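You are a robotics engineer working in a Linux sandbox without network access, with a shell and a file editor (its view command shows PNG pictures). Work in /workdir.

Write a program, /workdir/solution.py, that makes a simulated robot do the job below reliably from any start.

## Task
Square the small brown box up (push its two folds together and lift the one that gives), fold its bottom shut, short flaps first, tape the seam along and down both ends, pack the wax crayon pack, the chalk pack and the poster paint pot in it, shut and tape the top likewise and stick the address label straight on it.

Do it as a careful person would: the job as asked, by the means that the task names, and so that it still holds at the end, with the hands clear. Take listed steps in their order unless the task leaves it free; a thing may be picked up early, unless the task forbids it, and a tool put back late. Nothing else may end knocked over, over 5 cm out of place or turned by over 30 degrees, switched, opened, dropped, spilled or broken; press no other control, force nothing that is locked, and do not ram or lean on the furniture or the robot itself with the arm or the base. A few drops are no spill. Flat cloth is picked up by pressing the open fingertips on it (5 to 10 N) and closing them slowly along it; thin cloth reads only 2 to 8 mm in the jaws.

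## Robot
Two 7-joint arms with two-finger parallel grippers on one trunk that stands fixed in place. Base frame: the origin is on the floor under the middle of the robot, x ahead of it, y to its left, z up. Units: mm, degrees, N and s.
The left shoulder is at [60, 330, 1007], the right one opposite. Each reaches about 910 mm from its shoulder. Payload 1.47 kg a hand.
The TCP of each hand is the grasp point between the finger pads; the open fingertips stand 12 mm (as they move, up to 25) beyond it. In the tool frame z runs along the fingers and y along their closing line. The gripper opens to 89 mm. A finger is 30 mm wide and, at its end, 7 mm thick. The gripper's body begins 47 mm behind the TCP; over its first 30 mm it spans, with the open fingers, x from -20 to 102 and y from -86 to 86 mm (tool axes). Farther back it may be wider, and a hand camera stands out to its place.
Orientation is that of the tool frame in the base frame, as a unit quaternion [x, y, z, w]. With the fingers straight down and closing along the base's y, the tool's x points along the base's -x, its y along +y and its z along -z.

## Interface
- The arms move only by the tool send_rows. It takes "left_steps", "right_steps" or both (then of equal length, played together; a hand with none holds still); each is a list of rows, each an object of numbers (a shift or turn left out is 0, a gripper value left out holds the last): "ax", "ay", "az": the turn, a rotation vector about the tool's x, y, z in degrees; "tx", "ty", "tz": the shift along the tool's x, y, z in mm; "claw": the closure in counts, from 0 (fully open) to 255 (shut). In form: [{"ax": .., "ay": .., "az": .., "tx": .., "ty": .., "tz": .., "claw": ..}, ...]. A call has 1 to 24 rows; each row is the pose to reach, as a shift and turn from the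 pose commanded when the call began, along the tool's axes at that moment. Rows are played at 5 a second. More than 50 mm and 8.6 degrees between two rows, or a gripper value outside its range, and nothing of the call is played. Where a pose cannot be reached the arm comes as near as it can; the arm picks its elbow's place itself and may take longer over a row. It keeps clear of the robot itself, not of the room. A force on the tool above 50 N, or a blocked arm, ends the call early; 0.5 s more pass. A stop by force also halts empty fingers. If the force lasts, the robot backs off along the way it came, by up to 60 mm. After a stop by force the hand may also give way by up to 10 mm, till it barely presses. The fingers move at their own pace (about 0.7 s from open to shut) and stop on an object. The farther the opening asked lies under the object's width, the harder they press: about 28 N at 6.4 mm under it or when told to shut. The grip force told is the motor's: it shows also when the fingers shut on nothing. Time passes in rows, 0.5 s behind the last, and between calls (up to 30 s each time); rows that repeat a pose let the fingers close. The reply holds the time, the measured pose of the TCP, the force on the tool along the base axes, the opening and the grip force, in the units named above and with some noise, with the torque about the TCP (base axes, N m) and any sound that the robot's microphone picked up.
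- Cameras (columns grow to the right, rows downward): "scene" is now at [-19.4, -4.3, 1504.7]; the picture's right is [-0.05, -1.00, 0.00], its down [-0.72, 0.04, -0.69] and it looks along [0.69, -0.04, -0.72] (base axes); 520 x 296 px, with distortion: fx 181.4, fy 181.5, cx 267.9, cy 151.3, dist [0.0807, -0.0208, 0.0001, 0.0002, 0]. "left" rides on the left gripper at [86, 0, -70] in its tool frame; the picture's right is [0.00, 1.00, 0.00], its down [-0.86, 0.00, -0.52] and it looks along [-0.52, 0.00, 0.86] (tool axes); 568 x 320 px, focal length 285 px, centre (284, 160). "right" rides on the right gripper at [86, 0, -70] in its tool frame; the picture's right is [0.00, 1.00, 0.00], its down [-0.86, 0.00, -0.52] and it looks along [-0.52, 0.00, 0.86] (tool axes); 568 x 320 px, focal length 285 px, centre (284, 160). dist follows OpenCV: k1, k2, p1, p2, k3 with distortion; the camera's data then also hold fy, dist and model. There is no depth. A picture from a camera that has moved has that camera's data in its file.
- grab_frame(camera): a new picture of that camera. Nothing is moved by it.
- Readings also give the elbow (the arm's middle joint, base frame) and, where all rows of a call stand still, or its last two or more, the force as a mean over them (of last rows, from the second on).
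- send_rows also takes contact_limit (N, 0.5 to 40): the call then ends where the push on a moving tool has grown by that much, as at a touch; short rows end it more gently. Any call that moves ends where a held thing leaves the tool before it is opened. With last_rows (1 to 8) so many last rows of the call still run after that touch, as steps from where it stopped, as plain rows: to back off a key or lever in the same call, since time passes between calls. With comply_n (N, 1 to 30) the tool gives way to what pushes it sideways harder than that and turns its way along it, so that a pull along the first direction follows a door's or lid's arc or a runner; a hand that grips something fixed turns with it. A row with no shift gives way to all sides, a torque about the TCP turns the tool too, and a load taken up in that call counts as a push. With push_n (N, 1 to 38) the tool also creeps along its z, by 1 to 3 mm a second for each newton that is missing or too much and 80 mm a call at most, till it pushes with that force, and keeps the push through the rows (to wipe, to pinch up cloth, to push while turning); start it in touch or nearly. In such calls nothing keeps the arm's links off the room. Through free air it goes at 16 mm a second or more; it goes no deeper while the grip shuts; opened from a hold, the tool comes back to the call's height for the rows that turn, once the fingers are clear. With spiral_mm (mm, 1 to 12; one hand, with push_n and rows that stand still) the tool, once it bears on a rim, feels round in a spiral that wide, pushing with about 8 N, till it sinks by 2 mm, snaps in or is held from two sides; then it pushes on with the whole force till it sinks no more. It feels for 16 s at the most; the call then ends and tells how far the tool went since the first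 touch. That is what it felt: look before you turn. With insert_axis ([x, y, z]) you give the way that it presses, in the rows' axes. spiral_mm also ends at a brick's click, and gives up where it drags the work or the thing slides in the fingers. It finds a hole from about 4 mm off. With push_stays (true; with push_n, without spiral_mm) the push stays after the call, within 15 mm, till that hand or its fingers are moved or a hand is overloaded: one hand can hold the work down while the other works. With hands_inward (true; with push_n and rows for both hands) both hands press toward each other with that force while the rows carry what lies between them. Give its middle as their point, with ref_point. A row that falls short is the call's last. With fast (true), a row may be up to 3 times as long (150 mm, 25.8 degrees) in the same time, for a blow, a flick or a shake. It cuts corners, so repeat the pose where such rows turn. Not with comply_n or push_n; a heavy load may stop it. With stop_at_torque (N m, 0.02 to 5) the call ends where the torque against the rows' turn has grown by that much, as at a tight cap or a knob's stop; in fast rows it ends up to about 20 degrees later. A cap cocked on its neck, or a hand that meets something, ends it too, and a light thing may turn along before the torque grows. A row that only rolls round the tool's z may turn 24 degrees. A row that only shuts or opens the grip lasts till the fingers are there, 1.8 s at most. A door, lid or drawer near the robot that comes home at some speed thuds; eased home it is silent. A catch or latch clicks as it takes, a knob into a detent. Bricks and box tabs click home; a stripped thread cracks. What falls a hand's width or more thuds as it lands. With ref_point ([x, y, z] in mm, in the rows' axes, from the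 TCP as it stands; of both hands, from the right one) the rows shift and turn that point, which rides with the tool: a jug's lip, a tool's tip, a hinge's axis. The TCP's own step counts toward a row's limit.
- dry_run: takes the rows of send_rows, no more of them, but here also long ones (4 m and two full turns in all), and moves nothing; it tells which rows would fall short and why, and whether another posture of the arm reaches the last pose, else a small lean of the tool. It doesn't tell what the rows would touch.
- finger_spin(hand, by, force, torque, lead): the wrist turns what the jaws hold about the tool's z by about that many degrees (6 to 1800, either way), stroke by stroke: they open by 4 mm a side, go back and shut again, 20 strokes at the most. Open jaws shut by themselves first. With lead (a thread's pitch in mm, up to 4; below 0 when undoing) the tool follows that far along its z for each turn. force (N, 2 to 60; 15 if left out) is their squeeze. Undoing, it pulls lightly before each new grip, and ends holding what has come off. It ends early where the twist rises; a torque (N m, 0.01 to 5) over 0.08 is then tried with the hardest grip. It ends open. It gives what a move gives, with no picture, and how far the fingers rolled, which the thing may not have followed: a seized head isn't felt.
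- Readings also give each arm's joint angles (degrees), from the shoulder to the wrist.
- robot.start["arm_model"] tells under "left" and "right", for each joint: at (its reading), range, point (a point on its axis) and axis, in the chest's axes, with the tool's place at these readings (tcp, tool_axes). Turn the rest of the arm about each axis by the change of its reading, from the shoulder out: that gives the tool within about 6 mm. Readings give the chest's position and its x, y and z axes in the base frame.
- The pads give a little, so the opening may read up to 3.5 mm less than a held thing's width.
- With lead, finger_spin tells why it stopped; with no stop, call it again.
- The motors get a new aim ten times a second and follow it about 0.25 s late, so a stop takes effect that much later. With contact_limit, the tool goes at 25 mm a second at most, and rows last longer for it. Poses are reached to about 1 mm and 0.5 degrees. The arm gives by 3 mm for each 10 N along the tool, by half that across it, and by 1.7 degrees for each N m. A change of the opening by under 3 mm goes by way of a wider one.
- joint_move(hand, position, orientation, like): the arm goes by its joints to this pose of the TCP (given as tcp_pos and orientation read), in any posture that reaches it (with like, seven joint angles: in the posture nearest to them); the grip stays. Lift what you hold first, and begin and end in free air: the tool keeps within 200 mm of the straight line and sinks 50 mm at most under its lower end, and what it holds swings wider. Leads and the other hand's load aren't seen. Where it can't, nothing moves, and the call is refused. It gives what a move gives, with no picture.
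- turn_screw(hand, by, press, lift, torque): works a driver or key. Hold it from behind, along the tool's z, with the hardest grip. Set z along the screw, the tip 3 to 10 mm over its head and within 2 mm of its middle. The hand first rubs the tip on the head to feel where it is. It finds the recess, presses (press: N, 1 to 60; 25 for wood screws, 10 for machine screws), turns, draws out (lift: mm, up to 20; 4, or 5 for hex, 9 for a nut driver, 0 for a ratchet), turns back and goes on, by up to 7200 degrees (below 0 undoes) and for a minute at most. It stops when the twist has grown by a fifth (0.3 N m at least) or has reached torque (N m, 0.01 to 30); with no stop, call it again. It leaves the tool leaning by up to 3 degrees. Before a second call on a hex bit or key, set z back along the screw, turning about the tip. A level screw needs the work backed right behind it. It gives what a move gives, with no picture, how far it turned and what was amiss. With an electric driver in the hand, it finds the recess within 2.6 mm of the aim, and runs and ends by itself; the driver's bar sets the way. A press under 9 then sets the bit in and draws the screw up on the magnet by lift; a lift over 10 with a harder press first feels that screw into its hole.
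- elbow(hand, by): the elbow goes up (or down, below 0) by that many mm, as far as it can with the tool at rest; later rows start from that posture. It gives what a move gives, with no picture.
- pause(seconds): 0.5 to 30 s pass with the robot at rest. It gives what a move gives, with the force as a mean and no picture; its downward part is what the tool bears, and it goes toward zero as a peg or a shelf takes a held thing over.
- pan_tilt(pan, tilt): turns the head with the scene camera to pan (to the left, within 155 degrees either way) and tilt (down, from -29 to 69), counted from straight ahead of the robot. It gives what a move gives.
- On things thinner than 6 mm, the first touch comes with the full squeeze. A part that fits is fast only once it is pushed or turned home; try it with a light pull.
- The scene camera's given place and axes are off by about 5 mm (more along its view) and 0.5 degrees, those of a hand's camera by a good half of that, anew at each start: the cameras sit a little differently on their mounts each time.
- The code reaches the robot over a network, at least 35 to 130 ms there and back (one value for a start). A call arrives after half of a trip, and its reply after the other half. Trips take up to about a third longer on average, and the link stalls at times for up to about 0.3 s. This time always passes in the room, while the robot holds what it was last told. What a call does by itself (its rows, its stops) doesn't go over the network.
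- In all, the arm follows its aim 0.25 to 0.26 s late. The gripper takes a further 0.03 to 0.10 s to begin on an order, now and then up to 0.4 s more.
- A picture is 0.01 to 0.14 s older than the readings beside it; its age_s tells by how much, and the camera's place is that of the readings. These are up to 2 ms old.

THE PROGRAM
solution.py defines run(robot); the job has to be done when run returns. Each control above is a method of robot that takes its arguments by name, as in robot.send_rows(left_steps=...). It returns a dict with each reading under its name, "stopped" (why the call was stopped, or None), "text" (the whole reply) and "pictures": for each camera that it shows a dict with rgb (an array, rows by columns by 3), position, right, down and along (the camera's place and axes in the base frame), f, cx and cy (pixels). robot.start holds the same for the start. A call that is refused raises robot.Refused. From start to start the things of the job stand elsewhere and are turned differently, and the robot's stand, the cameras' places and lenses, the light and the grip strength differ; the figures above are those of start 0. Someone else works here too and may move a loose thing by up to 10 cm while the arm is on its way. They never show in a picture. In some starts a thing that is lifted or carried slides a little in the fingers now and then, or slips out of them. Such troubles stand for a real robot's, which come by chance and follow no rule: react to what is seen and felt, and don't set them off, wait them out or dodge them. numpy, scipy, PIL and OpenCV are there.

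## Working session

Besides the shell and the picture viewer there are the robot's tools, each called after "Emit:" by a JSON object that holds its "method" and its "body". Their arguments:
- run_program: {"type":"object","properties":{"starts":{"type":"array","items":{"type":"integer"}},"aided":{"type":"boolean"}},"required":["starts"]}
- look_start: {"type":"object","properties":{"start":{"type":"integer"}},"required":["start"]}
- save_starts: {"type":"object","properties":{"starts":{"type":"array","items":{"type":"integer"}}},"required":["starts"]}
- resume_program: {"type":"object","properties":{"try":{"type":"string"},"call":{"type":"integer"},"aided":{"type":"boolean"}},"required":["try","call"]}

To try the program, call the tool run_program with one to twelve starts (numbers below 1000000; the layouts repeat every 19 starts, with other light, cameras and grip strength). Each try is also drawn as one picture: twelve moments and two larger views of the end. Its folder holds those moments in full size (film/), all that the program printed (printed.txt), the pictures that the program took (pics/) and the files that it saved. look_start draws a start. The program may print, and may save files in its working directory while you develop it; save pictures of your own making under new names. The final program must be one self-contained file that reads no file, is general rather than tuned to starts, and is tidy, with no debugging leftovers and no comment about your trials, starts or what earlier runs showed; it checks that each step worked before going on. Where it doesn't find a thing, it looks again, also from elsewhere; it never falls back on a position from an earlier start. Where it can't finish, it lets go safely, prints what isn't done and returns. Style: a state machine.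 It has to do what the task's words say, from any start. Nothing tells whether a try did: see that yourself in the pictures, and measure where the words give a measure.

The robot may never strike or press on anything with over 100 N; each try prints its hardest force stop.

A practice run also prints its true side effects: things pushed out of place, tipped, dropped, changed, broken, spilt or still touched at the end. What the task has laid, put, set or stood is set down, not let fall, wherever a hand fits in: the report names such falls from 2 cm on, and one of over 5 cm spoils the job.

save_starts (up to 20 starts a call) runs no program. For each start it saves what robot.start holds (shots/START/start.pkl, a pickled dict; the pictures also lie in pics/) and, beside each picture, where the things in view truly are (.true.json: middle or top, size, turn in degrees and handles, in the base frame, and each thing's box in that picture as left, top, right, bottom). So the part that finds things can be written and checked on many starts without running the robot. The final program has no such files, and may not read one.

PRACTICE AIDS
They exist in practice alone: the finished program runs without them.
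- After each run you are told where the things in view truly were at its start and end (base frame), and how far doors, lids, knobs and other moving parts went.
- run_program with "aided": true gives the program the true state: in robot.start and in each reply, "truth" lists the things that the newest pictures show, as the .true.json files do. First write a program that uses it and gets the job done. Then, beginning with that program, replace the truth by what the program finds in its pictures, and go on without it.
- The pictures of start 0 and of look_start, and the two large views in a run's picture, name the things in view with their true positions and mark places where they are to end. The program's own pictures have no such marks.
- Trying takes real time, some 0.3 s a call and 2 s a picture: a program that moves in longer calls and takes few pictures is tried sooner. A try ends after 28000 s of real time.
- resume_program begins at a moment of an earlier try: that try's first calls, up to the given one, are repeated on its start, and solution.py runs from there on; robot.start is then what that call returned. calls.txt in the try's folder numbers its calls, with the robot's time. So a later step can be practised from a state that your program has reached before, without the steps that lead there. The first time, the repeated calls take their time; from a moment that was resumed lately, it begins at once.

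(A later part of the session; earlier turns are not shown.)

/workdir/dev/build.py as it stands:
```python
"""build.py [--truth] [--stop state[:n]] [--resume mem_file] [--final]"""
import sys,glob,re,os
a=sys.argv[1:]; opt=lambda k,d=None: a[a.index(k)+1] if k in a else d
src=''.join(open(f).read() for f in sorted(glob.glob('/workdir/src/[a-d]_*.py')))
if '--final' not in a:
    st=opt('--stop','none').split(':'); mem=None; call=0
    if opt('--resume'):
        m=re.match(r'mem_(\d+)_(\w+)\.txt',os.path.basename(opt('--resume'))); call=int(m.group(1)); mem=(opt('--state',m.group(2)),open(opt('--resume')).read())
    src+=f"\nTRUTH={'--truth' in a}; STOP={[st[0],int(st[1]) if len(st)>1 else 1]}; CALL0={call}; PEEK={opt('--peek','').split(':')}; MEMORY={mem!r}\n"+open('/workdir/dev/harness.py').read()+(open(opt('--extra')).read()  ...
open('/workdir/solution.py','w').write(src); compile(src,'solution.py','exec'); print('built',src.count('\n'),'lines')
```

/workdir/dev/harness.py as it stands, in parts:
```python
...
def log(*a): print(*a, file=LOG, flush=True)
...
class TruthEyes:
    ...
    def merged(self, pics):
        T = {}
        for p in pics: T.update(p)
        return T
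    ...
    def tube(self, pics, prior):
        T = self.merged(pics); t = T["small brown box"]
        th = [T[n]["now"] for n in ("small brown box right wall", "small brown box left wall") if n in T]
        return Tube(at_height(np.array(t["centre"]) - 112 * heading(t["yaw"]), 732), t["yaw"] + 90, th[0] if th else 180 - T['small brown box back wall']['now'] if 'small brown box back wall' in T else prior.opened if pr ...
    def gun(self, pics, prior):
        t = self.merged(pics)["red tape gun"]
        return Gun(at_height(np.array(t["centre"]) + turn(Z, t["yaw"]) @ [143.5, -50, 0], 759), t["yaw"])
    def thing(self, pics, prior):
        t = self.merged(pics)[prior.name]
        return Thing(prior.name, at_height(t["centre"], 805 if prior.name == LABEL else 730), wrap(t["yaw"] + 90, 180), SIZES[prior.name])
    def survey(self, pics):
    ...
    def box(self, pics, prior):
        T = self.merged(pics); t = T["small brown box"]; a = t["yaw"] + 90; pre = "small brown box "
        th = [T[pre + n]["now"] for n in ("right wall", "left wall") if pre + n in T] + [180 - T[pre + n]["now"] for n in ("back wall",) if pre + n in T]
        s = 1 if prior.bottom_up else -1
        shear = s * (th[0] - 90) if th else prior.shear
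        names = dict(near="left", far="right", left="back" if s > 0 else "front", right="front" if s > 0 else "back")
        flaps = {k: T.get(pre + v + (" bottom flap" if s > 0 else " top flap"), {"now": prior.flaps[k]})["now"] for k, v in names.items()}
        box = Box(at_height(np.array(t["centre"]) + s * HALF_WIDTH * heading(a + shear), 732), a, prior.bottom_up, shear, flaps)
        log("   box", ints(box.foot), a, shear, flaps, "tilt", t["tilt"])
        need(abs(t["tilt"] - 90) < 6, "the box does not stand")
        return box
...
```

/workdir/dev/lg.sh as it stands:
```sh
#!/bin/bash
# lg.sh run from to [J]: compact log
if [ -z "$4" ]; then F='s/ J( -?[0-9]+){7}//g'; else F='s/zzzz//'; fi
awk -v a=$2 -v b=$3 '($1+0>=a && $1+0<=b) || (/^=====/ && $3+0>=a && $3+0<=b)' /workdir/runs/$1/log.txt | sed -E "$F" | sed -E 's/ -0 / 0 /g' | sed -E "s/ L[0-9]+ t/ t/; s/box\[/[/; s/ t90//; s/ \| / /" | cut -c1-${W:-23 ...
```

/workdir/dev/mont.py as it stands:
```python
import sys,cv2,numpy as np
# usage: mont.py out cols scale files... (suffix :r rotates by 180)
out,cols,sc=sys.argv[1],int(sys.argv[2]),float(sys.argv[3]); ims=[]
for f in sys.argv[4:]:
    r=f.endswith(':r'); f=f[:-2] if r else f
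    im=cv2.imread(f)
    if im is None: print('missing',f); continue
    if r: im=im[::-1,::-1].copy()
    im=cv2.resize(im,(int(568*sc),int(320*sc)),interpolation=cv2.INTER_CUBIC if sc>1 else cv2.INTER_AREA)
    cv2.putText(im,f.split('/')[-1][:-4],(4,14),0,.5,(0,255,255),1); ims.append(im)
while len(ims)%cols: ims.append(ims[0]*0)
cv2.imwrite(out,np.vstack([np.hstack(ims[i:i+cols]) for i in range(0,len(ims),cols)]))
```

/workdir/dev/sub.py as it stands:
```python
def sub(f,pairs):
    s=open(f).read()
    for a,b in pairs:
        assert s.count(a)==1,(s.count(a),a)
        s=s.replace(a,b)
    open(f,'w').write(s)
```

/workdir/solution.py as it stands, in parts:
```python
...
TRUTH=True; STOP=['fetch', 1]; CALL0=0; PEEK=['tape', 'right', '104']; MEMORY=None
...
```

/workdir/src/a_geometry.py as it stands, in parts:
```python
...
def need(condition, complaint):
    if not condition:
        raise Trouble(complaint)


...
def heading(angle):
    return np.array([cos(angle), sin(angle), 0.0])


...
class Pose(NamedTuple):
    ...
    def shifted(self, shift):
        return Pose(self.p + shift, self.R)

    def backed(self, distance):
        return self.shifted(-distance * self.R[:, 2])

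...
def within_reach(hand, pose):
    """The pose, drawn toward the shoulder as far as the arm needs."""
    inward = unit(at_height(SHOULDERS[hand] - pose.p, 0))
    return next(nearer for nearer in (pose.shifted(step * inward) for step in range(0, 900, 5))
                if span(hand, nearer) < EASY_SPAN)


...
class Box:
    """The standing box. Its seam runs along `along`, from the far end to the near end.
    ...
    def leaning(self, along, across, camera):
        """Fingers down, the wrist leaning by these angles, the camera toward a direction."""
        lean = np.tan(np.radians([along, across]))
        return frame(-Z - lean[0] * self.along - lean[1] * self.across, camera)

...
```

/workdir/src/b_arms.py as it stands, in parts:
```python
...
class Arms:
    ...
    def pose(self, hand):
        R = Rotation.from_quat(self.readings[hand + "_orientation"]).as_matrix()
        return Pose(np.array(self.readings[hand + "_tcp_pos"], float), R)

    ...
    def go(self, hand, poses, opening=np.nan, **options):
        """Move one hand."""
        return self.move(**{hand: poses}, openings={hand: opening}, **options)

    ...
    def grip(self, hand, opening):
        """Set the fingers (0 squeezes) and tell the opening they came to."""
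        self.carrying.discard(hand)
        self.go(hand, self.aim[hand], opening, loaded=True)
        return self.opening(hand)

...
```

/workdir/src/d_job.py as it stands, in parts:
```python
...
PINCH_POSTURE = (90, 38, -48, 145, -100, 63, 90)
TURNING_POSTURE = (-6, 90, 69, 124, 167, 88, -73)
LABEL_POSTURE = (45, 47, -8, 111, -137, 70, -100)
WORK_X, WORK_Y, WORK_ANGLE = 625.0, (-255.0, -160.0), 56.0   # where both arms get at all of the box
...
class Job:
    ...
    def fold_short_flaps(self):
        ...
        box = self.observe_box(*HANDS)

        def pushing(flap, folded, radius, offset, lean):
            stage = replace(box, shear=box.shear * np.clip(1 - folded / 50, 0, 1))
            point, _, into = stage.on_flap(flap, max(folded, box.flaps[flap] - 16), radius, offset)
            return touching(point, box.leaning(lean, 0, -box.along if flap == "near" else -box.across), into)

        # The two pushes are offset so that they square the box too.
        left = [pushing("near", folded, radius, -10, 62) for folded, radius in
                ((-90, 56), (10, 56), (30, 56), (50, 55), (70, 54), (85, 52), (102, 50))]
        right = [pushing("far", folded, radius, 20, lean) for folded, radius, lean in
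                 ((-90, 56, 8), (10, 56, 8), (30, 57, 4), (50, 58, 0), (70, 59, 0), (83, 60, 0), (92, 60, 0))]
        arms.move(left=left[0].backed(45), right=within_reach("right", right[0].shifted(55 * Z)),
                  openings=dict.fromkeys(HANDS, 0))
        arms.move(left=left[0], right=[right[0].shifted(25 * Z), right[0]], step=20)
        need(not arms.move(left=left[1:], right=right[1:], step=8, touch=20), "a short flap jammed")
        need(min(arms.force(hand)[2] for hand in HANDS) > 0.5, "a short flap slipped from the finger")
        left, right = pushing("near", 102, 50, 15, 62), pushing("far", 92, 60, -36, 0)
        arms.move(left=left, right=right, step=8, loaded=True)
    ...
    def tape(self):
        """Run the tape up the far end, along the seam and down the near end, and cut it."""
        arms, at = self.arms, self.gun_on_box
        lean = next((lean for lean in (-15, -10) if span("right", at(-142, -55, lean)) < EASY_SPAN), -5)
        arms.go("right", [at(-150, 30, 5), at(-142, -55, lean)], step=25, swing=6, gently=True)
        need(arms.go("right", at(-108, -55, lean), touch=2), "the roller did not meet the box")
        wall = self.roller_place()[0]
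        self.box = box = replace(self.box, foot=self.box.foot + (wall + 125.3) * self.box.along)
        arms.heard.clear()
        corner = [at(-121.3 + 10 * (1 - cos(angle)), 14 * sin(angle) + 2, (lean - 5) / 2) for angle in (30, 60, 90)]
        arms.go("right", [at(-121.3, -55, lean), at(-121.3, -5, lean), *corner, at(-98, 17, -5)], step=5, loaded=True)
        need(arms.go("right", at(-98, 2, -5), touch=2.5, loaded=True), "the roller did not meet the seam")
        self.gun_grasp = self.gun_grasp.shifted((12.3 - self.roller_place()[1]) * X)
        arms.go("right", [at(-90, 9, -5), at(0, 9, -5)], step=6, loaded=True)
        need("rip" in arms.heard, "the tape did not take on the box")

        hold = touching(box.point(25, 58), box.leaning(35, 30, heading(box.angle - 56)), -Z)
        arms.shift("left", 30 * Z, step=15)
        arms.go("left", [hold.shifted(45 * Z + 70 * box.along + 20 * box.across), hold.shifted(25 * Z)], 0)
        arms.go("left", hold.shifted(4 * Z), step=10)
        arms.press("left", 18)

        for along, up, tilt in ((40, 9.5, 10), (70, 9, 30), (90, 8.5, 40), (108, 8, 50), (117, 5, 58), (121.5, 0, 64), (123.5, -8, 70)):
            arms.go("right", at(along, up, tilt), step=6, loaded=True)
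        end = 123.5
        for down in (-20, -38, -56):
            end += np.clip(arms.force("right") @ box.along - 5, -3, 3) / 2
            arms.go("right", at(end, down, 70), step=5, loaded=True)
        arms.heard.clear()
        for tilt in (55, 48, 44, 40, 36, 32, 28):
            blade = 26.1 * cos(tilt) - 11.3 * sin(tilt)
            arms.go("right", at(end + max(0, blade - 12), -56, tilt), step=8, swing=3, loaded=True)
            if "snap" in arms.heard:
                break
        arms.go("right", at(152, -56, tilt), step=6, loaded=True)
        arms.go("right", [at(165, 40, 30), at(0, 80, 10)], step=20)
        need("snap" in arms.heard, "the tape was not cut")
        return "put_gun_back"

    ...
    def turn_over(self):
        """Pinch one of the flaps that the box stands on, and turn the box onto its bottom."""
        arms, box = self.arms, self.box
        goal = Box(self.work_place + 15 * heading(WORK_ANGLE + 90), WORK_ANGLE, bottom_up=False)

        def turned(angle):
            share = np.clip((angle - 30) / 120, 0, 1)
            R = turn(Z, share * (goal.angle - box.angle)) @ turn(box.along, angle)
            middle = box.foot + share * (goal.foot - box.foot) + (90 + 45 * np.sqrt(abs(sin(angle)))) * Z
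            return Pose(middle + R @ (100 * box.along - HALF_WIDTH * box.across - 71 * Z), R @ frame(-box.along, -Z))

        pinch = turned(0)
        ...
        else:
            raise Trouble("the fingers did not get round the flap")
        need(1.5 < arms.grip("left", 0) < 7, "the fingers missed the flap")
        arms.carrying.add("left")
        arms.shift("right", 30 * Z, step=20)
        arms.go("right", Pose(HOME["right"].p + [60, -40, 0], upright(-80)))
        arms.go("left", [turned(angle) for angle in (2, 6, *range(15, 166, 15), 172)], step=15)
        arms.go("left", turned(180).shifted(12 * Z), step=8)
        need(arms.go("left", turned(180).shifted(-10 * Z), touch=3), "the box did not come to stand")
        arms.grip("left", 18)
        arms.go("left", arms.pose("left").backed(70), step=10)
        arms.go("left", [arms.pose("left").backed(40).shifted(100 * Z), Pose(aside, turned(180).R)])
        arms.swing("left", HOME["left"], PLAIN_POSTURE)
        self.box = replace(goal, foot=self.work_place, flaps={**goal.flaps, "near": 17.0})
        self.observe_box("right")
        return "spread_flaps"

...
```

Emit:
{"method": "run_program", "body": {"starts": [0,9], "aided": true}}

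```text
start 0: the program ran to its end; ended at 368 s after 170 calls; force stops 0; side effects: none; picture: runs/041_start0/film.png
truly, at the start (base frame, mm): small brown box middle [693.0, -188.0, 734.0], turned -94.0 degrees; wax crayon pack middle [578.0, 16.0, 741.0], turned -89.0 degrees; small brown box inside top [649.0, -185.0, 810.0], turned -94.0 degrees; chalk pack middle [627.0, 155.0, 748.0], turned 70.0 degrees; poster paint pot middle [742.0, 216.0, 758.0], turned -159.0 degrees; address label middle [848.0, 35.0, 805.0], turned -92.0 degrees; small brown box front bottom flap middle [605.0, -181.0, 734.0], turned to 0.0 degrees (shut 90.0, open 0.0); small brown box left bottom flap middle [611.0, -147.0, 740.0], turned to 0.0 degrees (shut 90.0, open 0.0); small brown box back bottom flap middle [593.0, -331.0, 743.0], turned to 0.0 degrees (shut 90.0, open 0.0); small brown box right bottom flap middle [594.0, -366.0, 736.0], turned to -0.0 degrees (shut 90.0, open 0.0); small brown box left wall middle [696.0, -153.0, 740.0], turned to 2.0 degrees (shut 90.0, open 0.0); small brown box back wall middle [682.0, -338.0, 743.0], turned to 178.0 degrees (shut 90.0, open 0.0); small brown box left top flap middle [781.0, -160.0, 740.0], turned to 0.0 degrees (shut 90.0, open 0.0); small brown box front top flap middle [782.0, -195.0, 734.0], turned to 0.0 degrees (shut 90.0, open 0.0); small brown box back top flap middle [770.0, -345.0, 743.0], turned to 0.0 degrees (shut 90.0, open 0.0)
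truly, at the end (base frame, mm): small brown box middle [412.0, 133.0, 126.0], turned 147.0 degrees; wax crayon pack middle [579.0, 18.0, 741.0], turned -91.0 degrees; small brown box inside top [370.0, 68.0, 171.0], turned 147.0 degrees; chalk pack middle [627.0, 155.0, 748.0], turned 70.0 degrees; poster paint pot middle [742.0, 216.0, 758.0], turned -159.0 degrees; address label middle [848.0, 35.0, 805.0], turned -92.0 degrees; label feeder middle [849.0, 35.0, 767.0], turned -92.0 degrees
truly, parts that move: small brown box front bottom flap turns from 90 (shut) to 0 (open) degrees: 0 at the start, -1.5 to 90.3 on the way, 90.2 at the end; small brown box left bottom flap turns from 90 (shut) to 0 (open) degrees: 0 at the start, 0 to 96.8 on the way, 89.9 at the end; small brown box back bottom flap turns from 90 (shut) to 0 (open) degrees: 0 at the start, -2 to 90.3 on the way, 90.1 at the end; small brown box right bottom flap turns from 90 (shut) to 0 (open) degrees: -0 at the start, -0 to 96.9 on the way, 89.9 at the end; small brown box left wall turns from 90 (shut) to 0 (open) degrees: 2 at the start, 2 to 132.3 on the way, 91.7 at the end; small brown box back wall turns from 90 (shut) to 0 (open) degrees: 178 at the start, 47.7 to 178 on the way, 88.3 at the end; small brown box left top flap turns from 90 (shut) to 0 (open) degrees: 0 at the start, 0 to 37 on the way, 23.5 at the end; small brown box front top flap turns from 90 (shut) to 0 (open) degrees: 0 at the start, -4.3 to 2.8 on the way, -4.3 at the end
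FAIL spread_flaps call 168 [873] Trouble('a pose was out of reach')

start 9: the program ran to its end; ended at 218 s after 88 calls; force stops 0; side effects: parcel back bottom is still touched; parcel front bottom is still touched; picture: runs/041_start9/film.png
truly, at the start (base frame, mm): wax crayon pack middle [599.0, -77.0, 741.0], turned -131.0 degrees; small brown box inside top [599.0, -285.0, 810.0], turned -103.0 degrees; chalk pack middle [576.0, 17.0, 748.0], turned -90.0 degrees; poster paint pot middle [671.0, 133.0, 758.0], turned 75.0 degrees; address label middle [847.0, -72.0, 805.0], turned -122.0 degrees; small brown box back bottom flap middle [522.0, -421.0, 743.0], turned to 0.0 degrees (shut 90.0, open 0.0); small brown box back wall middle [608.0, -441.0, 743.0], turned to 178.0 degrees (shut 90.0, open 0.0); small brown box front bottom flap middle [556.0, -275.0, 734.0], turned to 0.0 degrees (shut 90.0, open 0.0); small brown box left bottom flap middle [568.0, -242.0, 740.0], turned to 0.0 degrees (shut 90.0, open 0.0); small brown box back top flap middle [695.0, -462.0, 743.0], turned to 0.0 degrees (shut 90.0, open 0.0); small brown box left wall middle [651.0, -261.0, 740.0], turned to 2.0 degrees (shut 90.0, open 0.0); small brown box front top flap middle [729.0, -316.0, 734.0], turned to 0.0 degrees (shut 90.0, open 0.0); small brown box left top flap middle [734.0, -281.0, 740.0], turned to 0.0 degrees (shut 90.0, open 0.0)
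truly, at the end (base frame, mm): small brown box middle [574.0, -318.0, 858.0], turned -36.0 degrees; wax crayon pack middle [599.0, -77.0, 741.0], turned -131.0 degrees; small brown box inside top [619.0, -256.0, 903.0], turned -36.0 degrees; chalk pack middle [576.0, 17.0, 748.0], turned -90.0 degrees; poster paint pot middle [671.0, 133.0, 758.0], turned 75.0 degrees; address label middle [847.0, -72.0, 805.0], turned -122.0 degrees; small brown box left bottom flap middle [558.0, -211.0, 905.0], turned to 90.0 degrees (shut 90.0, open 0.0); small brown box left wall middle [526.0, -189.0, 858.0], turned to 91.5 degrees (shut 90.0, open 0.0); small brown box back bottom flap middle [638.0, -222.0, 909.0], turned to 90.3 degrees (shut 90.0, open 0.0); small brown box front bottom flap middle [596.0, -287.0, 909.0], turned to 90.3 degrees (shut 90.0, open 0.0); small brown box back wall middle [660.0, -191.0, 858.0], turned to 88.5 degrees (shut 90.0, open 0.0); small brown box left top flap middle [526.0, -189.0, 773.0], turned to -0.0 degrees (shut 90.0, open 0.0); small brown box right bottom flap middle [676.0, -299.0, 905.0], turned to 90.0 degrees (shut 90.0, open 0.0); small brown box front top flap middle [575.0, -317.0, 770.0], turned to 1.9 degrees (shut 90.0, open 0.0); small brown box right wall middle [708.0, -320.0, 858.0], turned to 91.5 degrees (shut 90.0, open 0.0); red tape gun middle [785.0, -664.0, 759.0], turned 21.0 degrees
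truly, parts that move: small brown box back bottom flap turns from 90 (shut) to 0 (open) degrees: 0 at the start, -1.8 to 90.3 on the way, 90.3 at the end; small brown box back wall turns from 90 (shut) to 0 (open) degrees: 178 at the start, 47.6 to 178 on the way, 88.5 at the end; small brown box front bottom flap turns from 90 (shut) to 0 (open) degrees: 0 at the start, -1.5 to 90.3 on the way, 90.3 at the end; small brown box left bottom flap turns from 90 (shut) to 0 (open) degrees: 0 at the start, 0 to 98.3 on the way, 90 at the end; small brown box back top flap turns from 90 (shut) to 0 (open) degrees: 0 at the start, 0 to 1.6 on the way, 0 at the end; small brown box left wall turns from 90 (shut) to 0 (open) degrees: 2 at the start, 2 to 132.4 on the way, 91.5 at the end; small brown box front top flap turns from 90 (shut) to 0 (open) degrees: 0 at the start, 0 to 1.9 on the way, 1.9 at the end; small brown box left top flap turns from 90 (shut) to 0 (open) degrees: 0 at the start, 0 to 0 on the way, -0 at the end
FAIL take_gun call 86 [747] KeyError('red tape gun')
```

```bash
cd /workdir && sed -n '/^===== tape/,/^===== put_gun/p' runs/041_start0/log.txt | grep -A1 -E "^1[01][0-9]|^12" | grep -v "^--" | sed -E 's/^([0-9]+) .*\| box.*rw=9. ?/\1 /; s/^([0-9]+) .*t90 ?/\1 /' | paste - - | cut -c1-90; echo;  W=170 dev/lg.sh 041_start0 144 168 J| grep -v LOOK | sed -E 's/ (bb|fb|lb|rb|rw)=9[0-9]//g'; python dev/mont.py m.png 3 0.75 $(ls runs/041_start0/p1*.png | sed -n '5,16p') 
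```

```text
100 heard: rip, rip, rip	      roller s-2.3 h12.1 F -0.6 6.6
101 STOP stopped in row 2 (left hand): the held thing left the tool; the commanded pose is
102 	      roller s-1.7 h12.4 F 0.4 -3.7
103 	      roller s-1.2 h12.5 F -0.3 -2.0
104 	      roller s-1.2 h12.5 F 0.6 -1.4
106 	      roller s-1.3 h12.3 F -0.1 -2.9
108 heard: rip, rip	      roller s39.7 h12.3 F -0.0 -2.6
110 heard: rip	      roller s67.8 h12.1 F -0.1 -1.0
112 heard: rip	      roller s87.3 h12.2 F -0.9 -0.5
114 	      roller s105.7 h12.0 F -0.1 -0.3
116 heard: rip	      roller s119.7 h4.8 F 4.2 -2.1
118 	      roller s122.3 h2.6 F 3.5 0.8
120 heard: rip	      roller s124.5 h-8.7 F 2.4 -3.8
122 heard: rip	      roller s124.0 h-21.0 F 4.8 -3.9
124 	      roller s123.9 h-38.4 F 4.8 -3.0
126 heard: rip	      roller s123.9 h-55.6 F 3.9 -3.7
128 	      roller s123.4 h-55.3 F 1.2 -3.5

144 t314 |r 580 -470 1050 F 0 0 1 w44 J -48 14 38 88 -9 80 51 [582 -293 858] y-33
145 t318 |l 436 -114 1038 F 0 0 0 w89 J -40 -50 89 122 154 8 -103 |r 558 -328 1120 F 0 0 0 w89 J -35 6 38 86 -4 89 126 [582 -293 858] y-33
===== turn_over 147
148 t319 |l 430 60 1040 F 0 1 0 w89 J -16 -50 58 153 144 23 -107 [582 -293 858] y-33
149 t323 |l 430 59 1000 F 0 0 0 w89 J -68 -70 98 165 5 -85 -112 [582 -293 858] y-33
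150 t326 |r 629 -233 927 F 0 0 0 w89 J -24 28 41 94 -20 66 145 [582 -293 858] y-33
151 t328 |r 630 -230 922 F -4 0 22 w89 J -23 28 41 94 -20 65 145 [584 -291 858] y-33 ft=-2
152 t329 |r 630 -232 922 F -1 2 22 w89 J -24 28 41 94 -20 64 145 [583 -292 858] y-33
153 t333 |l 460 -213 749 F 0 0 0 w26 J -78 -99 134 90 62 -50 -153 |(r F -2 1 22) [582 -293 858] y-33
154 t336 |l 494 -237 751 F -5 3 0 w26 J -84 -103 129 78 65 -45 -157 |(r F -2 0 21) [583 -293 858] y-33 lt=37
155 t337 |l 496 -237 750 F -2 0 0 w4 J -84 -103 129 77 66 -45 -157 |(r F -1 0 21) [583 -294 858] y-33 lt=36
156 t338 |r 625 -236 938 F 1 0 -1 w89 J -24 26 41 94 -18 67 144 [585 -295 861] y-33 lt=36
157 t340 |r 543 -509 1048 F 1 0 0 w89 J -56 9 39 94 -6 79 64 [585 -295 860] y-33 lt=36
158 t346 |l 515 -198 964 F 0 1 -1 w4 J -98 -52 151 109 31 -59 -57 [657 -175 918] y-34 t155 lt=36
159 t349 |l 567 -115 921 F 0 0 0 w4 J -111 -56 151 114 17 -70 11 [665 -159 815] y-34 t102 ft=-4 lt=24
160 t350 |l 572 -107 904 F 0 1 -1 w4 J -112 -58 150 113 17 -71 20 [660 -163 795] y-34 t94 ft=-4 lt=24
161 t351 |l 572 -107 902 F 0 -1 0 w4 J -111 -59 150 113 17 -71 21 [660 -164 793] y-34 t93 ft=-4 lt=24 TOUCH
162 t352 |l 572 -107 901 F 0 0 0 w18 J -112 -59 150 113 17 -71 21 [657 -169 793] y-33 t93 ft=-4 lt=24
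163 t354 |l 514 -68 900 F 0 -0 0 w18 J -104 -56 147 128 19 -79 25 [598 -131 792] y-33 t93 ft=-4 lt=24
164 t356 |l 428 60 1002 F 0 1 0 w18 J -98 -24 134 164 6 -90 17 [295 161 133] y-173 t85 heard: thud
165 t360 |l 470 360 1051 F 0 0 0 w18 J -3 -13 -1 117 0 76 -4 [397 115 149] y156 t89
166 t363 |r 561 -330 1048 F 0 0 0 w89 J -40 6 42 99 -4 77 127 [398 116 149] y156 t89
===== spread_flaps 167
168 t368 |r 482 18 994 F -1 0 1 w20 J 88 87 -123 89 87 123 175 [412 133 126] y147 right hand out of reach, approached as far as the arm can: row 10 (row 10: joint 7 at it
```

View /workdir/m.png

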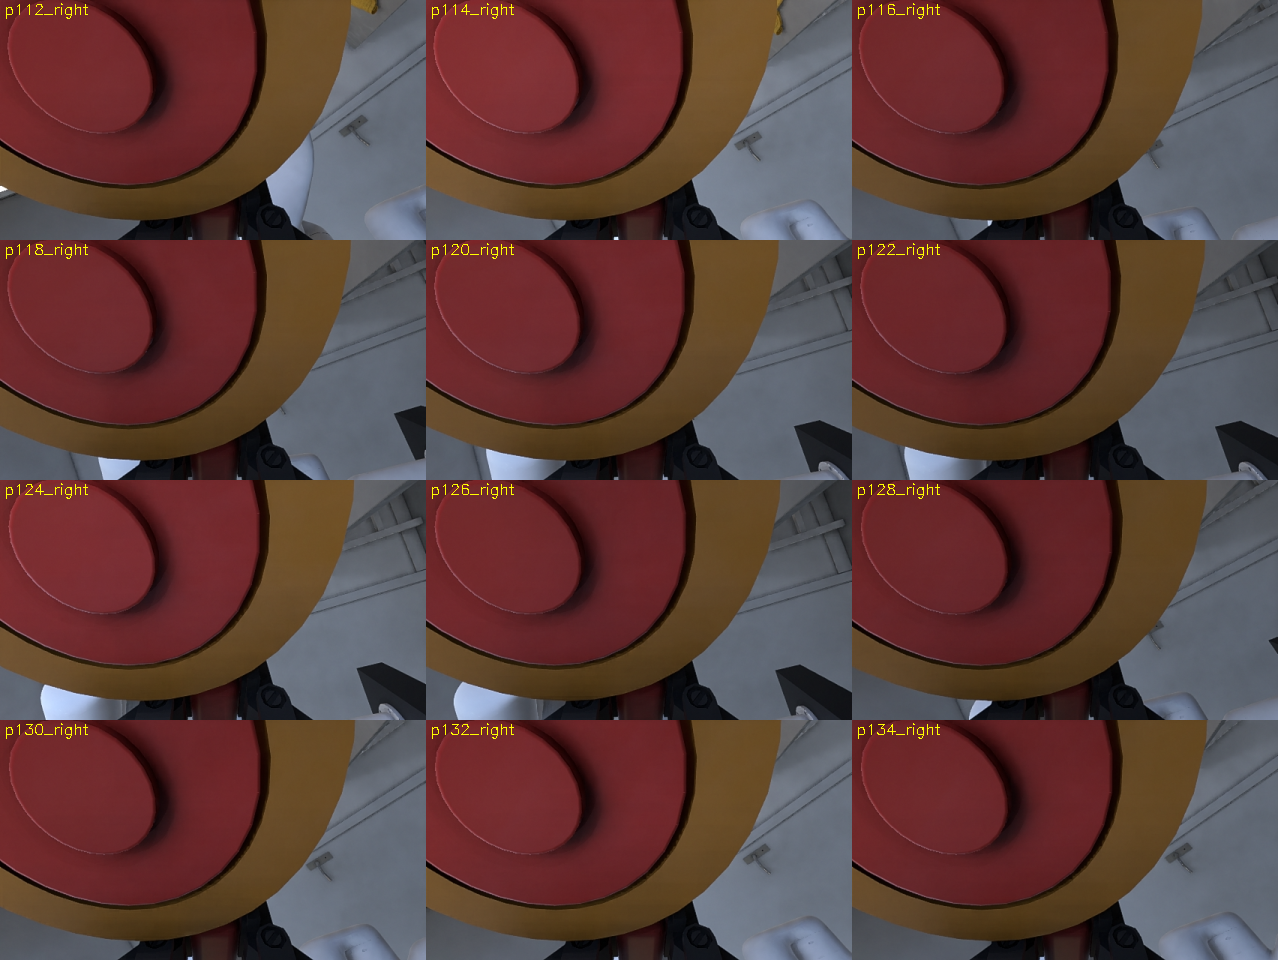

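```bash
cd /workdir && python dev/mont.py m.png 2 1 runs/041_start0/v146*.png runs/041_start9/v086*.png; W=200 dev/lg.sh 041_start9 57 86 | grep -v LOOK | awk 'NR%2==1' | cut -c1-150
```

```text
57 t154 |l 448 -147 989 F -1 0 1 w0 |r 723 -315 1038 F -2 1 0 w0 [564 -303 858] y-34 rw=75
59 t162 |l 549 -217 927 F -2 1 4 w0 |r 677 -265 933 F -1 -1 3 w0 [592 -321 858] y-28 lb=96 rb=88 rw=92
61 t166 |r 603 -284 920 F 1 -1 4 w89 |(l F -1 0 4) [573 -319 858] y-37 lb=98 rb=89 rw=91
63 t169 |r 602 -282 912 F 0 -1 3 w89 [572 -318 858] y-37 lb=95 rb=96 rw=91
===== fold_long_flaps 65
67 t175 |l 588 -134 966 F 0 -1 0 w45 |(r F 0 -1 4) [572 -318 858] y-37 lb=95 rb=96 rw=91
69 t179 |l 553 -180 924 F 0 2 2 w4 |(r F -1 -1 4) [572 -318 858] y-37 bb=74 lb=96 rb=96 rw=91
71 t184 |r 569 -319 1044 F 0 -0 0 w44 |(l F 1 0 2) [571 -319 858] y-37 bb=74 lb=90 rb=88 rw=91
73 t190 |r 617 -258 954 F 0 0 6 w44 |(l F 2 0 3) [574 -317 858] y-36 bb=74 fb=68 lb=90 rb=89 rw=91
75 t193 |l 496 -161 932 F 0 -1 0 w10 |(r F 0 0 6) [574 -317 858] y-36 bb=70 fb=68 lb=89 rb=89 rw=92
77 t196 |r 619 -254 940 F -1 1 10 w45 [575 -316 858] y-36 bb=82 fb=84 lb=89 rb=90 rw=92
79 t201 |l 536 -195 939 F 0 0 1 w50 |(r F -2 0 9) [575 -316 858] y-36 bb=86 fb=89 lb=90 rb=90 rw=92
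81 t205 |r 618 -256 986 F 0 -1 -1 w44 |(l F -6 4 20) [574 -318 858] y-36 bb=90 fb=90 lb=90 rb=90 rw=92
===== take_gun 83
85 t217 |r 743 -679 974 F 0 1 1 w89 |(l F -3 4 19) [574 -318 858] y-36 rw=92
```

View /workdir/m.png

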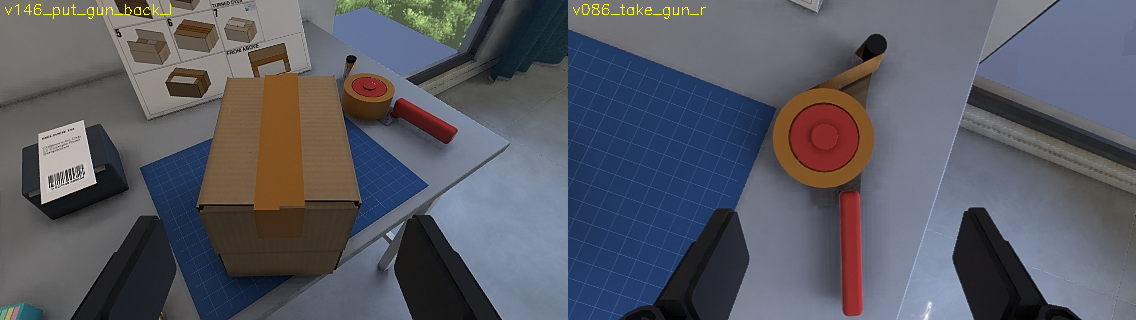

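```bash
cd /workdir && python - <<'E'
import sys; sys.path.insert(0,'dev')
from sub import sub
sub('src/d_job.py',[
("TURNING_POSTURE = (-6, 90, 69, 124, 167, 88, -73)","TURNING_POSTURE = (-68, -70, 98, 165, 5, -85, -112)"),
("""pushing("near", folded, radius, -10, 62)""","""pushing("near", folded, radius, -20, 62)"""),
("""pushing("far", folded, radius, 20, lean)""","""pushing("far", folded, radius, 5, lean)"""),
("""        for along, up, tilt in ((40, 9.5, 10), (70, 9, 30), (90, 8.5, 40), (108, 8, 50), (117, 5, 58), (121.5, 0, 64), (123.5, -8, 70)):
            arms.go("right", at(along, up, tilt), step=6, loaded=True)
""","""        arms.go("right", [at(40, 8.5, 10), at(70, 8, 30), at(108, 7, 50)], step=7, loaded=True)
        arms.go("right", [at(116, 4.5, 57), at(121, -0.5, 64), at(123, -8, 70)], step=3, swing=3, loaded=True)
"""),
("        end = 123.5\n        for down in (-20, -38, -56):","        end = 123.0\n        for down in (-22, -42, -63):"),
("at(end + max(0, blade - 12), -56, tilt)","at(end + max(0, blade - 12), down, tilt)"),
("at(152, -56, tilt)","at(152, down, tilt)"),
("""at(-142, -55, lean)) < EASY""","""at(-142, -58, lean)) < EASY"""),
("""at(-142, -55, lean)], step=25""","""at(-142, -58, lean)], step=25"""),
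("at(-108, -55, lean)","at(-108, -58, lean)"),("at(-121.3, -55, lean)","at(-121.3, -58, lean)"),
("goal = Box(self.work_place + 15 * heading(WORK_ANGLE + 90), WORK_ANGLE, bottom_up=False)","goal = Box(self.work_place, WORK_ANGLE, bottom_up=False)"),
("""        need(arms.go("left", turned(180).shifted(-10 * Z), touch=3), "the box did not come to stand")
        arms.grip("left", 18)
        arms.go("left", arms.pose("left").backed(70), step=10)
""","""        need(arms.go("left", turned(180).shifted(-14 * Z), touch=6), "the box did not come to stand")
        steady = Pose(arms.pose("left").p - 140 * goal.along, goal.leaning(10, 0, -goal.along))
        arms.go("right", [within_reach("right", steady.shifted(110 * Z)), steady.backed(55), steady], 34, step=25)
        need(1.5 < arms.grip("right", 0) < 7, "the fingers missed the flap")
        arms.grip("left", 12)
        arms.go("left", arms.pose("left").backed(70), step=10)
        arms.grip("right", 24)
        arms.go("right", arms.pose("right").backed(60), step=15)
"""),
("""replace(goal, foot=self.work_place, flaps=""","""replace(goal, flaps="""),
])
sub('dev/harness.py',[("""        t = self.merged(pics)["red tape gun"]
""","""        t = self.merged(pics).get("red tape gun")
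        if t is None: return prior
"""),("""        t = self.merged(pics)[prior.name]
""","""        t = self.merged(pics).get(prior.name)
        if t is None: return prior
"""),
("""        need(abs(t["tilt"] - 90) < 6,""","""        need(abs(t["tilt"] - 90) < 6 and t["centre"][2] > 700,"""),
("""T = self.merged(pics); t = T["small brown box"]; a =""","""T = self.merged(pics)
        if "small brown box" not in T: log("   NO BOX IN TRUTH"); return prior
        t = T["small brown box"]; a ="""),
])
E
python dev/build.py --truth
```

```text
built 1184 lines
```

Emit:
{"method": "run_program", "body": {"starts": [0,9], "aided": true}}

```text
start 0: the program ran to its end; ended at 226 s after 94 calls; force stops 0; side effects: parcel back bottom is still touched; parcel front bottom is still touched; picture: runs/042_start0/film.png
truly, at the start (base frame, mm): small brown box middle [693.0, -188.0, 734.0], turned -94.0 degrees; wax crayon pack middle [578.0, 16.0, 741.0], turned -89.0 degrees; small brown box inside top [649.0, -185.0, 810.0], turned -94.0 degrees; chalk pack middle [627.0, 155.0, 748.0], turned 70.0 degrees; poster paint pot middle [742.0, 216.0, 758.0], turned -159.0 degrees; address label middle [848.0, 35.0, 805.0], turned -92.0 degrees; small brown box front bottom flap middle [605.0, -181.0, 734.0], turned to 0.0 degrees (shut 90.0, open 0.0); small brown box left bottom flap middle [611.0, -147.0, 740.0], turned to 0.0 degrees (shut 90.0, open 0.0); small brown box back bottom flap middle [593.0, -331.0, 743.0], turned to 0.0 degrees (shut 90.0, open 0.0); small brown box right bottom flap middle [594.0, -366.0, 736.0], turned to -0.0 degrees (shut 90.0, open 0.0); small brown box left wall middle [696.0, -153.0, 740.0], turned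 to 2.0 degrees (shut 90.0, open 0.0); small brown box back wall middle [682.0, -338.0, 743.0], turned to 178.0 degrees (shut 90.0, open 0.0); small brown box left top flap middle [781.0, -160.0, 740.0], turned to 0.0 degrees (shut 90.0, open 0.0); small brown box front top flap middle [782.0, -195.0, 734.0], turned to 0.0 degrees (shut 90.0, open 0.0); small brown box back top flap middle [770.0, -345.0, 743.0], turned to 0.0 degrees (shut 90.0, open 0.0)
truly, at the end (base frame, mm): small brown box middle [579.0, -291.0, 858.0], turned -37.0 degrees; small brown box inside top [625.0, -229.0, 903.0], turned -37.0 degrees; address label middle [848.0, 35.0, 805.0], turned -92.0 degrees; small brown box left bottom flap middle [564.0, -182.0, 905.0], turned to 90.0 degrees (shut 90.0, open 0.0); small brown box left wall middle [533.0, -161.0, 858.0], turned to 92.4 degrees (shut 90.0, open 0.0); small brown box back bottom flap middle [643.0, -195.0, 909.0], turned to 90.3 degrees (shut 90.0, open 0.0); small brown box front bottom flap middle [602.0, -260.0, 909.0], turned to 90.3 degrees (shut 90.0, open 0.0); red tape gun middle [735.0, -465.0, 761.0], turned -31.0 degrees; small brown box back wall middle [665.0, -164.0, 858.0], turned to 87.6 degrees (shut 90.0, open 0.0); small brown box left top flap middle [533.0, -161.0, 773.0], turned to -0.0 degrees (shut 90.0, open 0.0); small brown box right bottom flap middle [680.0, -273.0, 905.0], turned to 90.0 degrees (shut 90.0, open 0.0); small brown box front top flap middle [579.0, -290.0, 770.0], turned to 0.9 degrees (shut 90.0, open 0.0); small brown box right wall middle [712.0, -294.0, 858.0], turned to 92.4 degrees (shut 90.0, open 0.0); small brown box right top flap middle [712.0, -294.0, 774.0], turned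 to 0.0 degrees (shut 90.0, open 0.0); label feeder middle [849.0, 35.0, 767.0], turned -92.0 degrees; box leaflet middle [1044.0, -317.0, 863.0], turned -94.0 degrees
truly, parts that move: small brown box front bottom flap turns from 90 (shut) to 0 (open) degrees: 0 at the start, -1.5 to 90.3 on the way, 90.3 at the end; small brown box left bottom flap turns from 90 (shut) to 0 (open) degrees: 0 at the start, 0 to 96.1 on the way, 90 at the end; small brown box back bottom flap turns from 90 (shut) to 0 (open) degrees: 0 at the start, -2 to 90.3 on the way, 90.3 at the end; small brown box right bottom flap turns from 90 (shut) to 0 (open) degrees: -0 at the start, -0 to 96.4 on the way, 90 at the end; small brown box left wall turns from 90 (shut) to 0 (open) degrees: 2 at the start, 2 to 132.7 on the way, 92.4 at the end; small brown box back wall turns from 90 (shut) to 0 (open) degrees: 178 at the start, 47.3 to 178 on the way, 87.6 at the end; small brown box left top flap turns from 90 (shut) to 0 (open) degrees: 0 at the start, 0 to 0 on the way, -0 at the end; small brown box front top flap turns from 90 (shut) to 0 (open) degrees: 0 at the start, -0.6 to 2.1 on the way, 0.9 at the end
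FAIL take_gun call 92 [760] Trouble('the right hand lost its load')

start 9: the program ran to its end; ended at 285 s after 113 calls; force stops 0; side effects: parcel back bottom is still touched; parcel gun is still touched; picture: runs/042_start9/film.png
truly, at the start (base frame, mm): wax crayon pack middle [599.0, -77.0, 741.0], turned -131.0 degrees; small brown box inside top [599.0, -285.0, 810.0], turned -103.0 degrees; chalk pack middle [576.0, 17.0, 748.0], turned -90.0 degrees; poster paint pot middle [671.0, 133.0, 758.0], turned 75.0 degrees; address label middle [847.0, -72.0, 805.0], turned -122.0 degrees; small brown box back bottom flap middle [522.0, -421.0, 743.0], turned to 0.0 degrees (shut 90.0, open 0.0); small brown box back wall middle [608.0, -441.0, 743.0], turned to 178.0 degrees (shut 90.0, open 0.0); small brown box front bottom flap middle [556.0, -275.0, 734.0], turned to 0.0 degrees (shut 90.0, open 0.0); small brown box left bottom flap middle [568.0, -242.0, 740.0], turned to 0.0 degrees (shut 90.0, open 0.0); small brown box back top flap middle [695.0, -462.0, 743.0], turned to 0.0 degrees (shut 90.0, open 0.0); small brown box left wall middle [651.0, -261.0, 740.0], turned to 2.0 degrees (shut 90.0, open 0.0); small brown box front top flap middle [729.0, -316.0, 734.0], turned to 0.0 degrees (shut 90.0, open 0.0); small brown box left top flap middle [734.0, -281.0, 740.0], turned to 0.0 degrees (shut 90.0, open 0.0)
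truly, at the end (base frame, mm): small brown box middle [577.0, -317.0, 858.0], turned -40.0 degrees; wax crayon pack middle [599.0, -77.0, 741.0], turned -131.0 degrees; small brown box inside top [626.0, -258.0, 903.0], turned -40.0 degrees; chalk pack middle [576.0, 17.0, 748.0], turned -90.0 degrees; poster paint pot middle [671.0, 133.0, 758.0], turned 75.0 degrees; address label middle [847.0, -72.0, 805.0], turned -122.0 degrees; small brown box back bottom flap middle [647.0, -224.0, 909.0], turned to 90.3 degrees (shut 90.0, open 0.0); red tape gun middle [444.0, -111.0, 1005.0], turned -40.0 degrees; small brown box back wall middle [671.0, -195.0, 858.0], turned to 87.8 degrees (shut 90.0, open 0.0); small brown box left bottom flap middle [569.0, -207.0, 905.0], turned to 90.0 degrees (shut 90.0, open 0.0); small brown box front bottom flap middle [602.0, -287.0, 909.0], turned to 90.2 degrees (shut 90.0, open 0.0); small brown box left wall middle [538.0, -184.0, 858.0], turned to 92.2 degrees (shut 90.0, open 0.0); small brown box right bottom flap middle [680.0, -304.0, 905.0], turned to 90.0 degrees (shut 90.0, open 0.0); small brown box back top flap middle [671.0, -195.0, 770.0], turned to 0.4 degrees (shut 90.0, open 0.0); small brown box right wall middle [710.0, -327.0, 858.0], turned to 92.2 degrees (shut 90.0, open 0.0); small brown box left top flap middle [538.0, -184.0, 773.0], turned to -0.0 degrees (shut 90.0, open 0.0)
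truly, parts that move: small brown box back bottom flap turns from 90 (shut) to 0 (open) degrees: 0 at the start, -1.9 to 90.3 on the way, 90.3 at the end; small brown box back wall turns from 90 (shut) to 0 (open) degrees: 178 at the start, 47.3 to 178 on the way, 87.8 at the end; small brown box front bottom flap turns from 90 (shut) to 0 (open) degrees: 0 at the start, -0.7 to 90.3 on the way, 90.2 at the end; small brown box left bottom flap turns from 90 (shut) to 0 (open) degrees: 0 at the start, 0 to 97.6 on the way, 90 at the end; small brown box back top flap turns from 90 (shut) to 0 (open) degrees: 0 at the start, 0 to 1.5 on the way, 0.4 at the end; small brown box left wall turns from 90 (shut) to 0 (open) degrees: 2 at the start, 2 to 132.7 on the way, 92.2 at the end; small brown box front top flap turns from 90 (shut) to 0 (open) degrees: 0 at the start, 0 to 0.6 on the way, 0.6 at the end; small brown box left top flap turns from 90 (shut) to 0 (open) degrees: 0 at the start, 0 to 0 on the way, -0 at the end
FAIL tape call 111 [797] Trouble("stopped in row 5 (right hand): the arm was blocked (forearm on the robot's body)")
```

```bash
cd /workdir && S='s/ (bb|fb|lb|rb|rw)=9[0-9]//g; s/\|\(l F[^)]*\)//'; W=330 dev/lg.sh 042_start0 89 94 J| sed -E "$S"; W=300 dev/lg.sh 042_start9 88 113 J| grep -v "|l " | sed -E "$S"; grep "J" runs/041_start0/log.txt | grep -E "^(94|96|100|108|114|120|126|134) " | cut -c1-80; python dev/mont.py m.png 2 1 runs/042_start0/v094*.png runs/042_start9/v112*.png
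```

```text
89 t218 |r 674 -565 815 F 0 -0 0 w43 J -44 53 36 73 -32 64 -11  [579 -291 858] y-37
90 t221 |r 676 -563 759 F 1 0 0 w43 J -43 57 34 74 -33 59 -10  [579 -291 858] y-37
91 t223 |r 676 -564 759 F 1 0 3 w22 J -43 57 34 74 -33 59 -10  [579 -291 858] y-37
92 t226 |r 677 -566 829 F 0 -0 -1 w0 J -44 62 40 55 -21 79 -21  [579 -291 858] y-37 STOP stopped in row 8 (right hand): the held thing left the tool; the commanded pose is now the measured one
93 LOOK v093_take_gun_l [579 -291 858] y-37
94 LOOK v094_take_gun_r [579 -291 858] y-37
88 LOOK v088_take_gun_r [577 -316 858] y-40
89 t221 |r 726 -705 805 F 1 0 0 w45 J -66 73 54 65 -21 38 -57  [577 -316 858] y-40
90 t224 |r 758 -692 764 F -1 -1 0 w45 J -58 80 52 54 -20 38 -59  [577 -316 858] y-40
91 t225 |r 758 -692 764 F 1 -1 1 w22 J -58 80 52 54 -20 38 -59  [577 -316 858] y-40
92 t228 |r 724 -675 834 F 1 0 -4 w22 J -63 74 55 56 -13 54 -53  [577 -316 858] y-40
93 t233 |r 601 -450 1040 F -1 0 -4 w22 J -111 61 100 138 27 2 -13  [577 -316 858] y-40
===== tape 93
94 t238 |r 749 -367 1120 F 1 0 -4 w22 J -51 30 51 81 22 50 107  [577 -316 858] y-40
95 t240 |r 780 -391 1022 F 0 0 -5 w22 J -42 48 44 66 20 60 113  [577 -316 858] y-40
96 t242 |r 766 -380 1023 F 2 0 -4 w22 J -46 45 47 73 19 56 112  [577 -316 858] y-40 TOUCH
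97 t247 |r 738 -355 1105 F 2 -1 3 w22 J -49 33 50 78 24 58 114  [577 -316 858] y-40 heard: rip, rip
98 t248 |r 735 -352 1105 F 1 0 4 w22 J -50 32 50 79 24 57 114  [577 -316 858] y-40
99 t249 |r 735 -352 1104 F 0 0 -2 w22 J -49 32 50 79 24 57 114  [577 -316 858] y-40 heard: rip TOUCH
100 t253 |r 661 -292 1106 F 1 0 7 w22 J -63 10 58 103 45 52 103  [577 -316 858] y-40 heard: rip, rip, rip
106 t269 |r 536 -188 1104 F 1 0 3 w22 J -47 -44 49 138 87 46 73  [577 -316 858] y-40 heard: rip, rip, rip
107 t273 |r 449 -114 1064 F 0 0 1 w22 J -29 -70 65 154 109 26 66  [577 -316 858] y-40 heard: rip, rip
108 t279 |r 413 -83 1020 F -1 1 5 w22 J -24 -73 82 151 144 7 37  [577 -316 858] y-40
109 t282 |r 407 -78 1004 F 0 1 5 w24 J -24 -71 81 149 174 4 2  [577 -317 858] y-40
110 t283 |r 407 -78 1004 F -1 1 6 w24 J -24 -71 81 149 174 4 2  [577 -317 858] y-40 right hand out of reach, approached as far as the arm can: row 1 (row 1: the arm would meet the robot's body; short by 4.0 mm and 0.0 degrees)
111 t284 |r 404 -83 999 F -1 0 3 w24 J -23 -74 82 150 176 4 2  [577 -317 858] y-40 right hand out of reach, approached as far as the arm can: row 5 (row 5: the arm would meet the robot's body; short by 5.0 mm and 0.0 degrees) STOP stopped in row 5 (right hand): the arm was blocke
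112 LOOK v112_tape_l
113 LOOK v113_tape_r
94 L774 t237 |r 759 -324 1122 F 0 -1 -4 w22 J -61 49 67 88 59 47 64 |(l F -5 3 2
96 L775 t242 |r 789 -343 1020 F 0 -0 -3 w22 J -53 59 58 80 58 50 77 |(l F -4 2 2
100 L783 t254 |r 661 -260 1095 F 1 0 7 w22 J -79 36 80 116 80 45 56 |(l F -4 2 1
108 L793 t266 |r 589 -213 1102 F -0 -0 -3 w22 J -99 32 102 131 90 43 36 |(l F -4
114 L793 t275 |r 437 -112 1061 F 0 0 -0 w22 J -119 42 136 158 121 33 -28 |(l F -
120 L793 t281 |r 389 -80 996 F -2 1 -4 w22 J -122 34 140 168 135 47 -60 |(l F -1
126 L797 t285 |r 390 -81 949 F -3 2 -4 w22 J -119 20 133 169 134 62 -62 |(l F -2
134 L804 t292 |r 412 -96 1007 F -0 -1 -4 w22 J -121 35 135 165 128 45 -31 |(l F 
```

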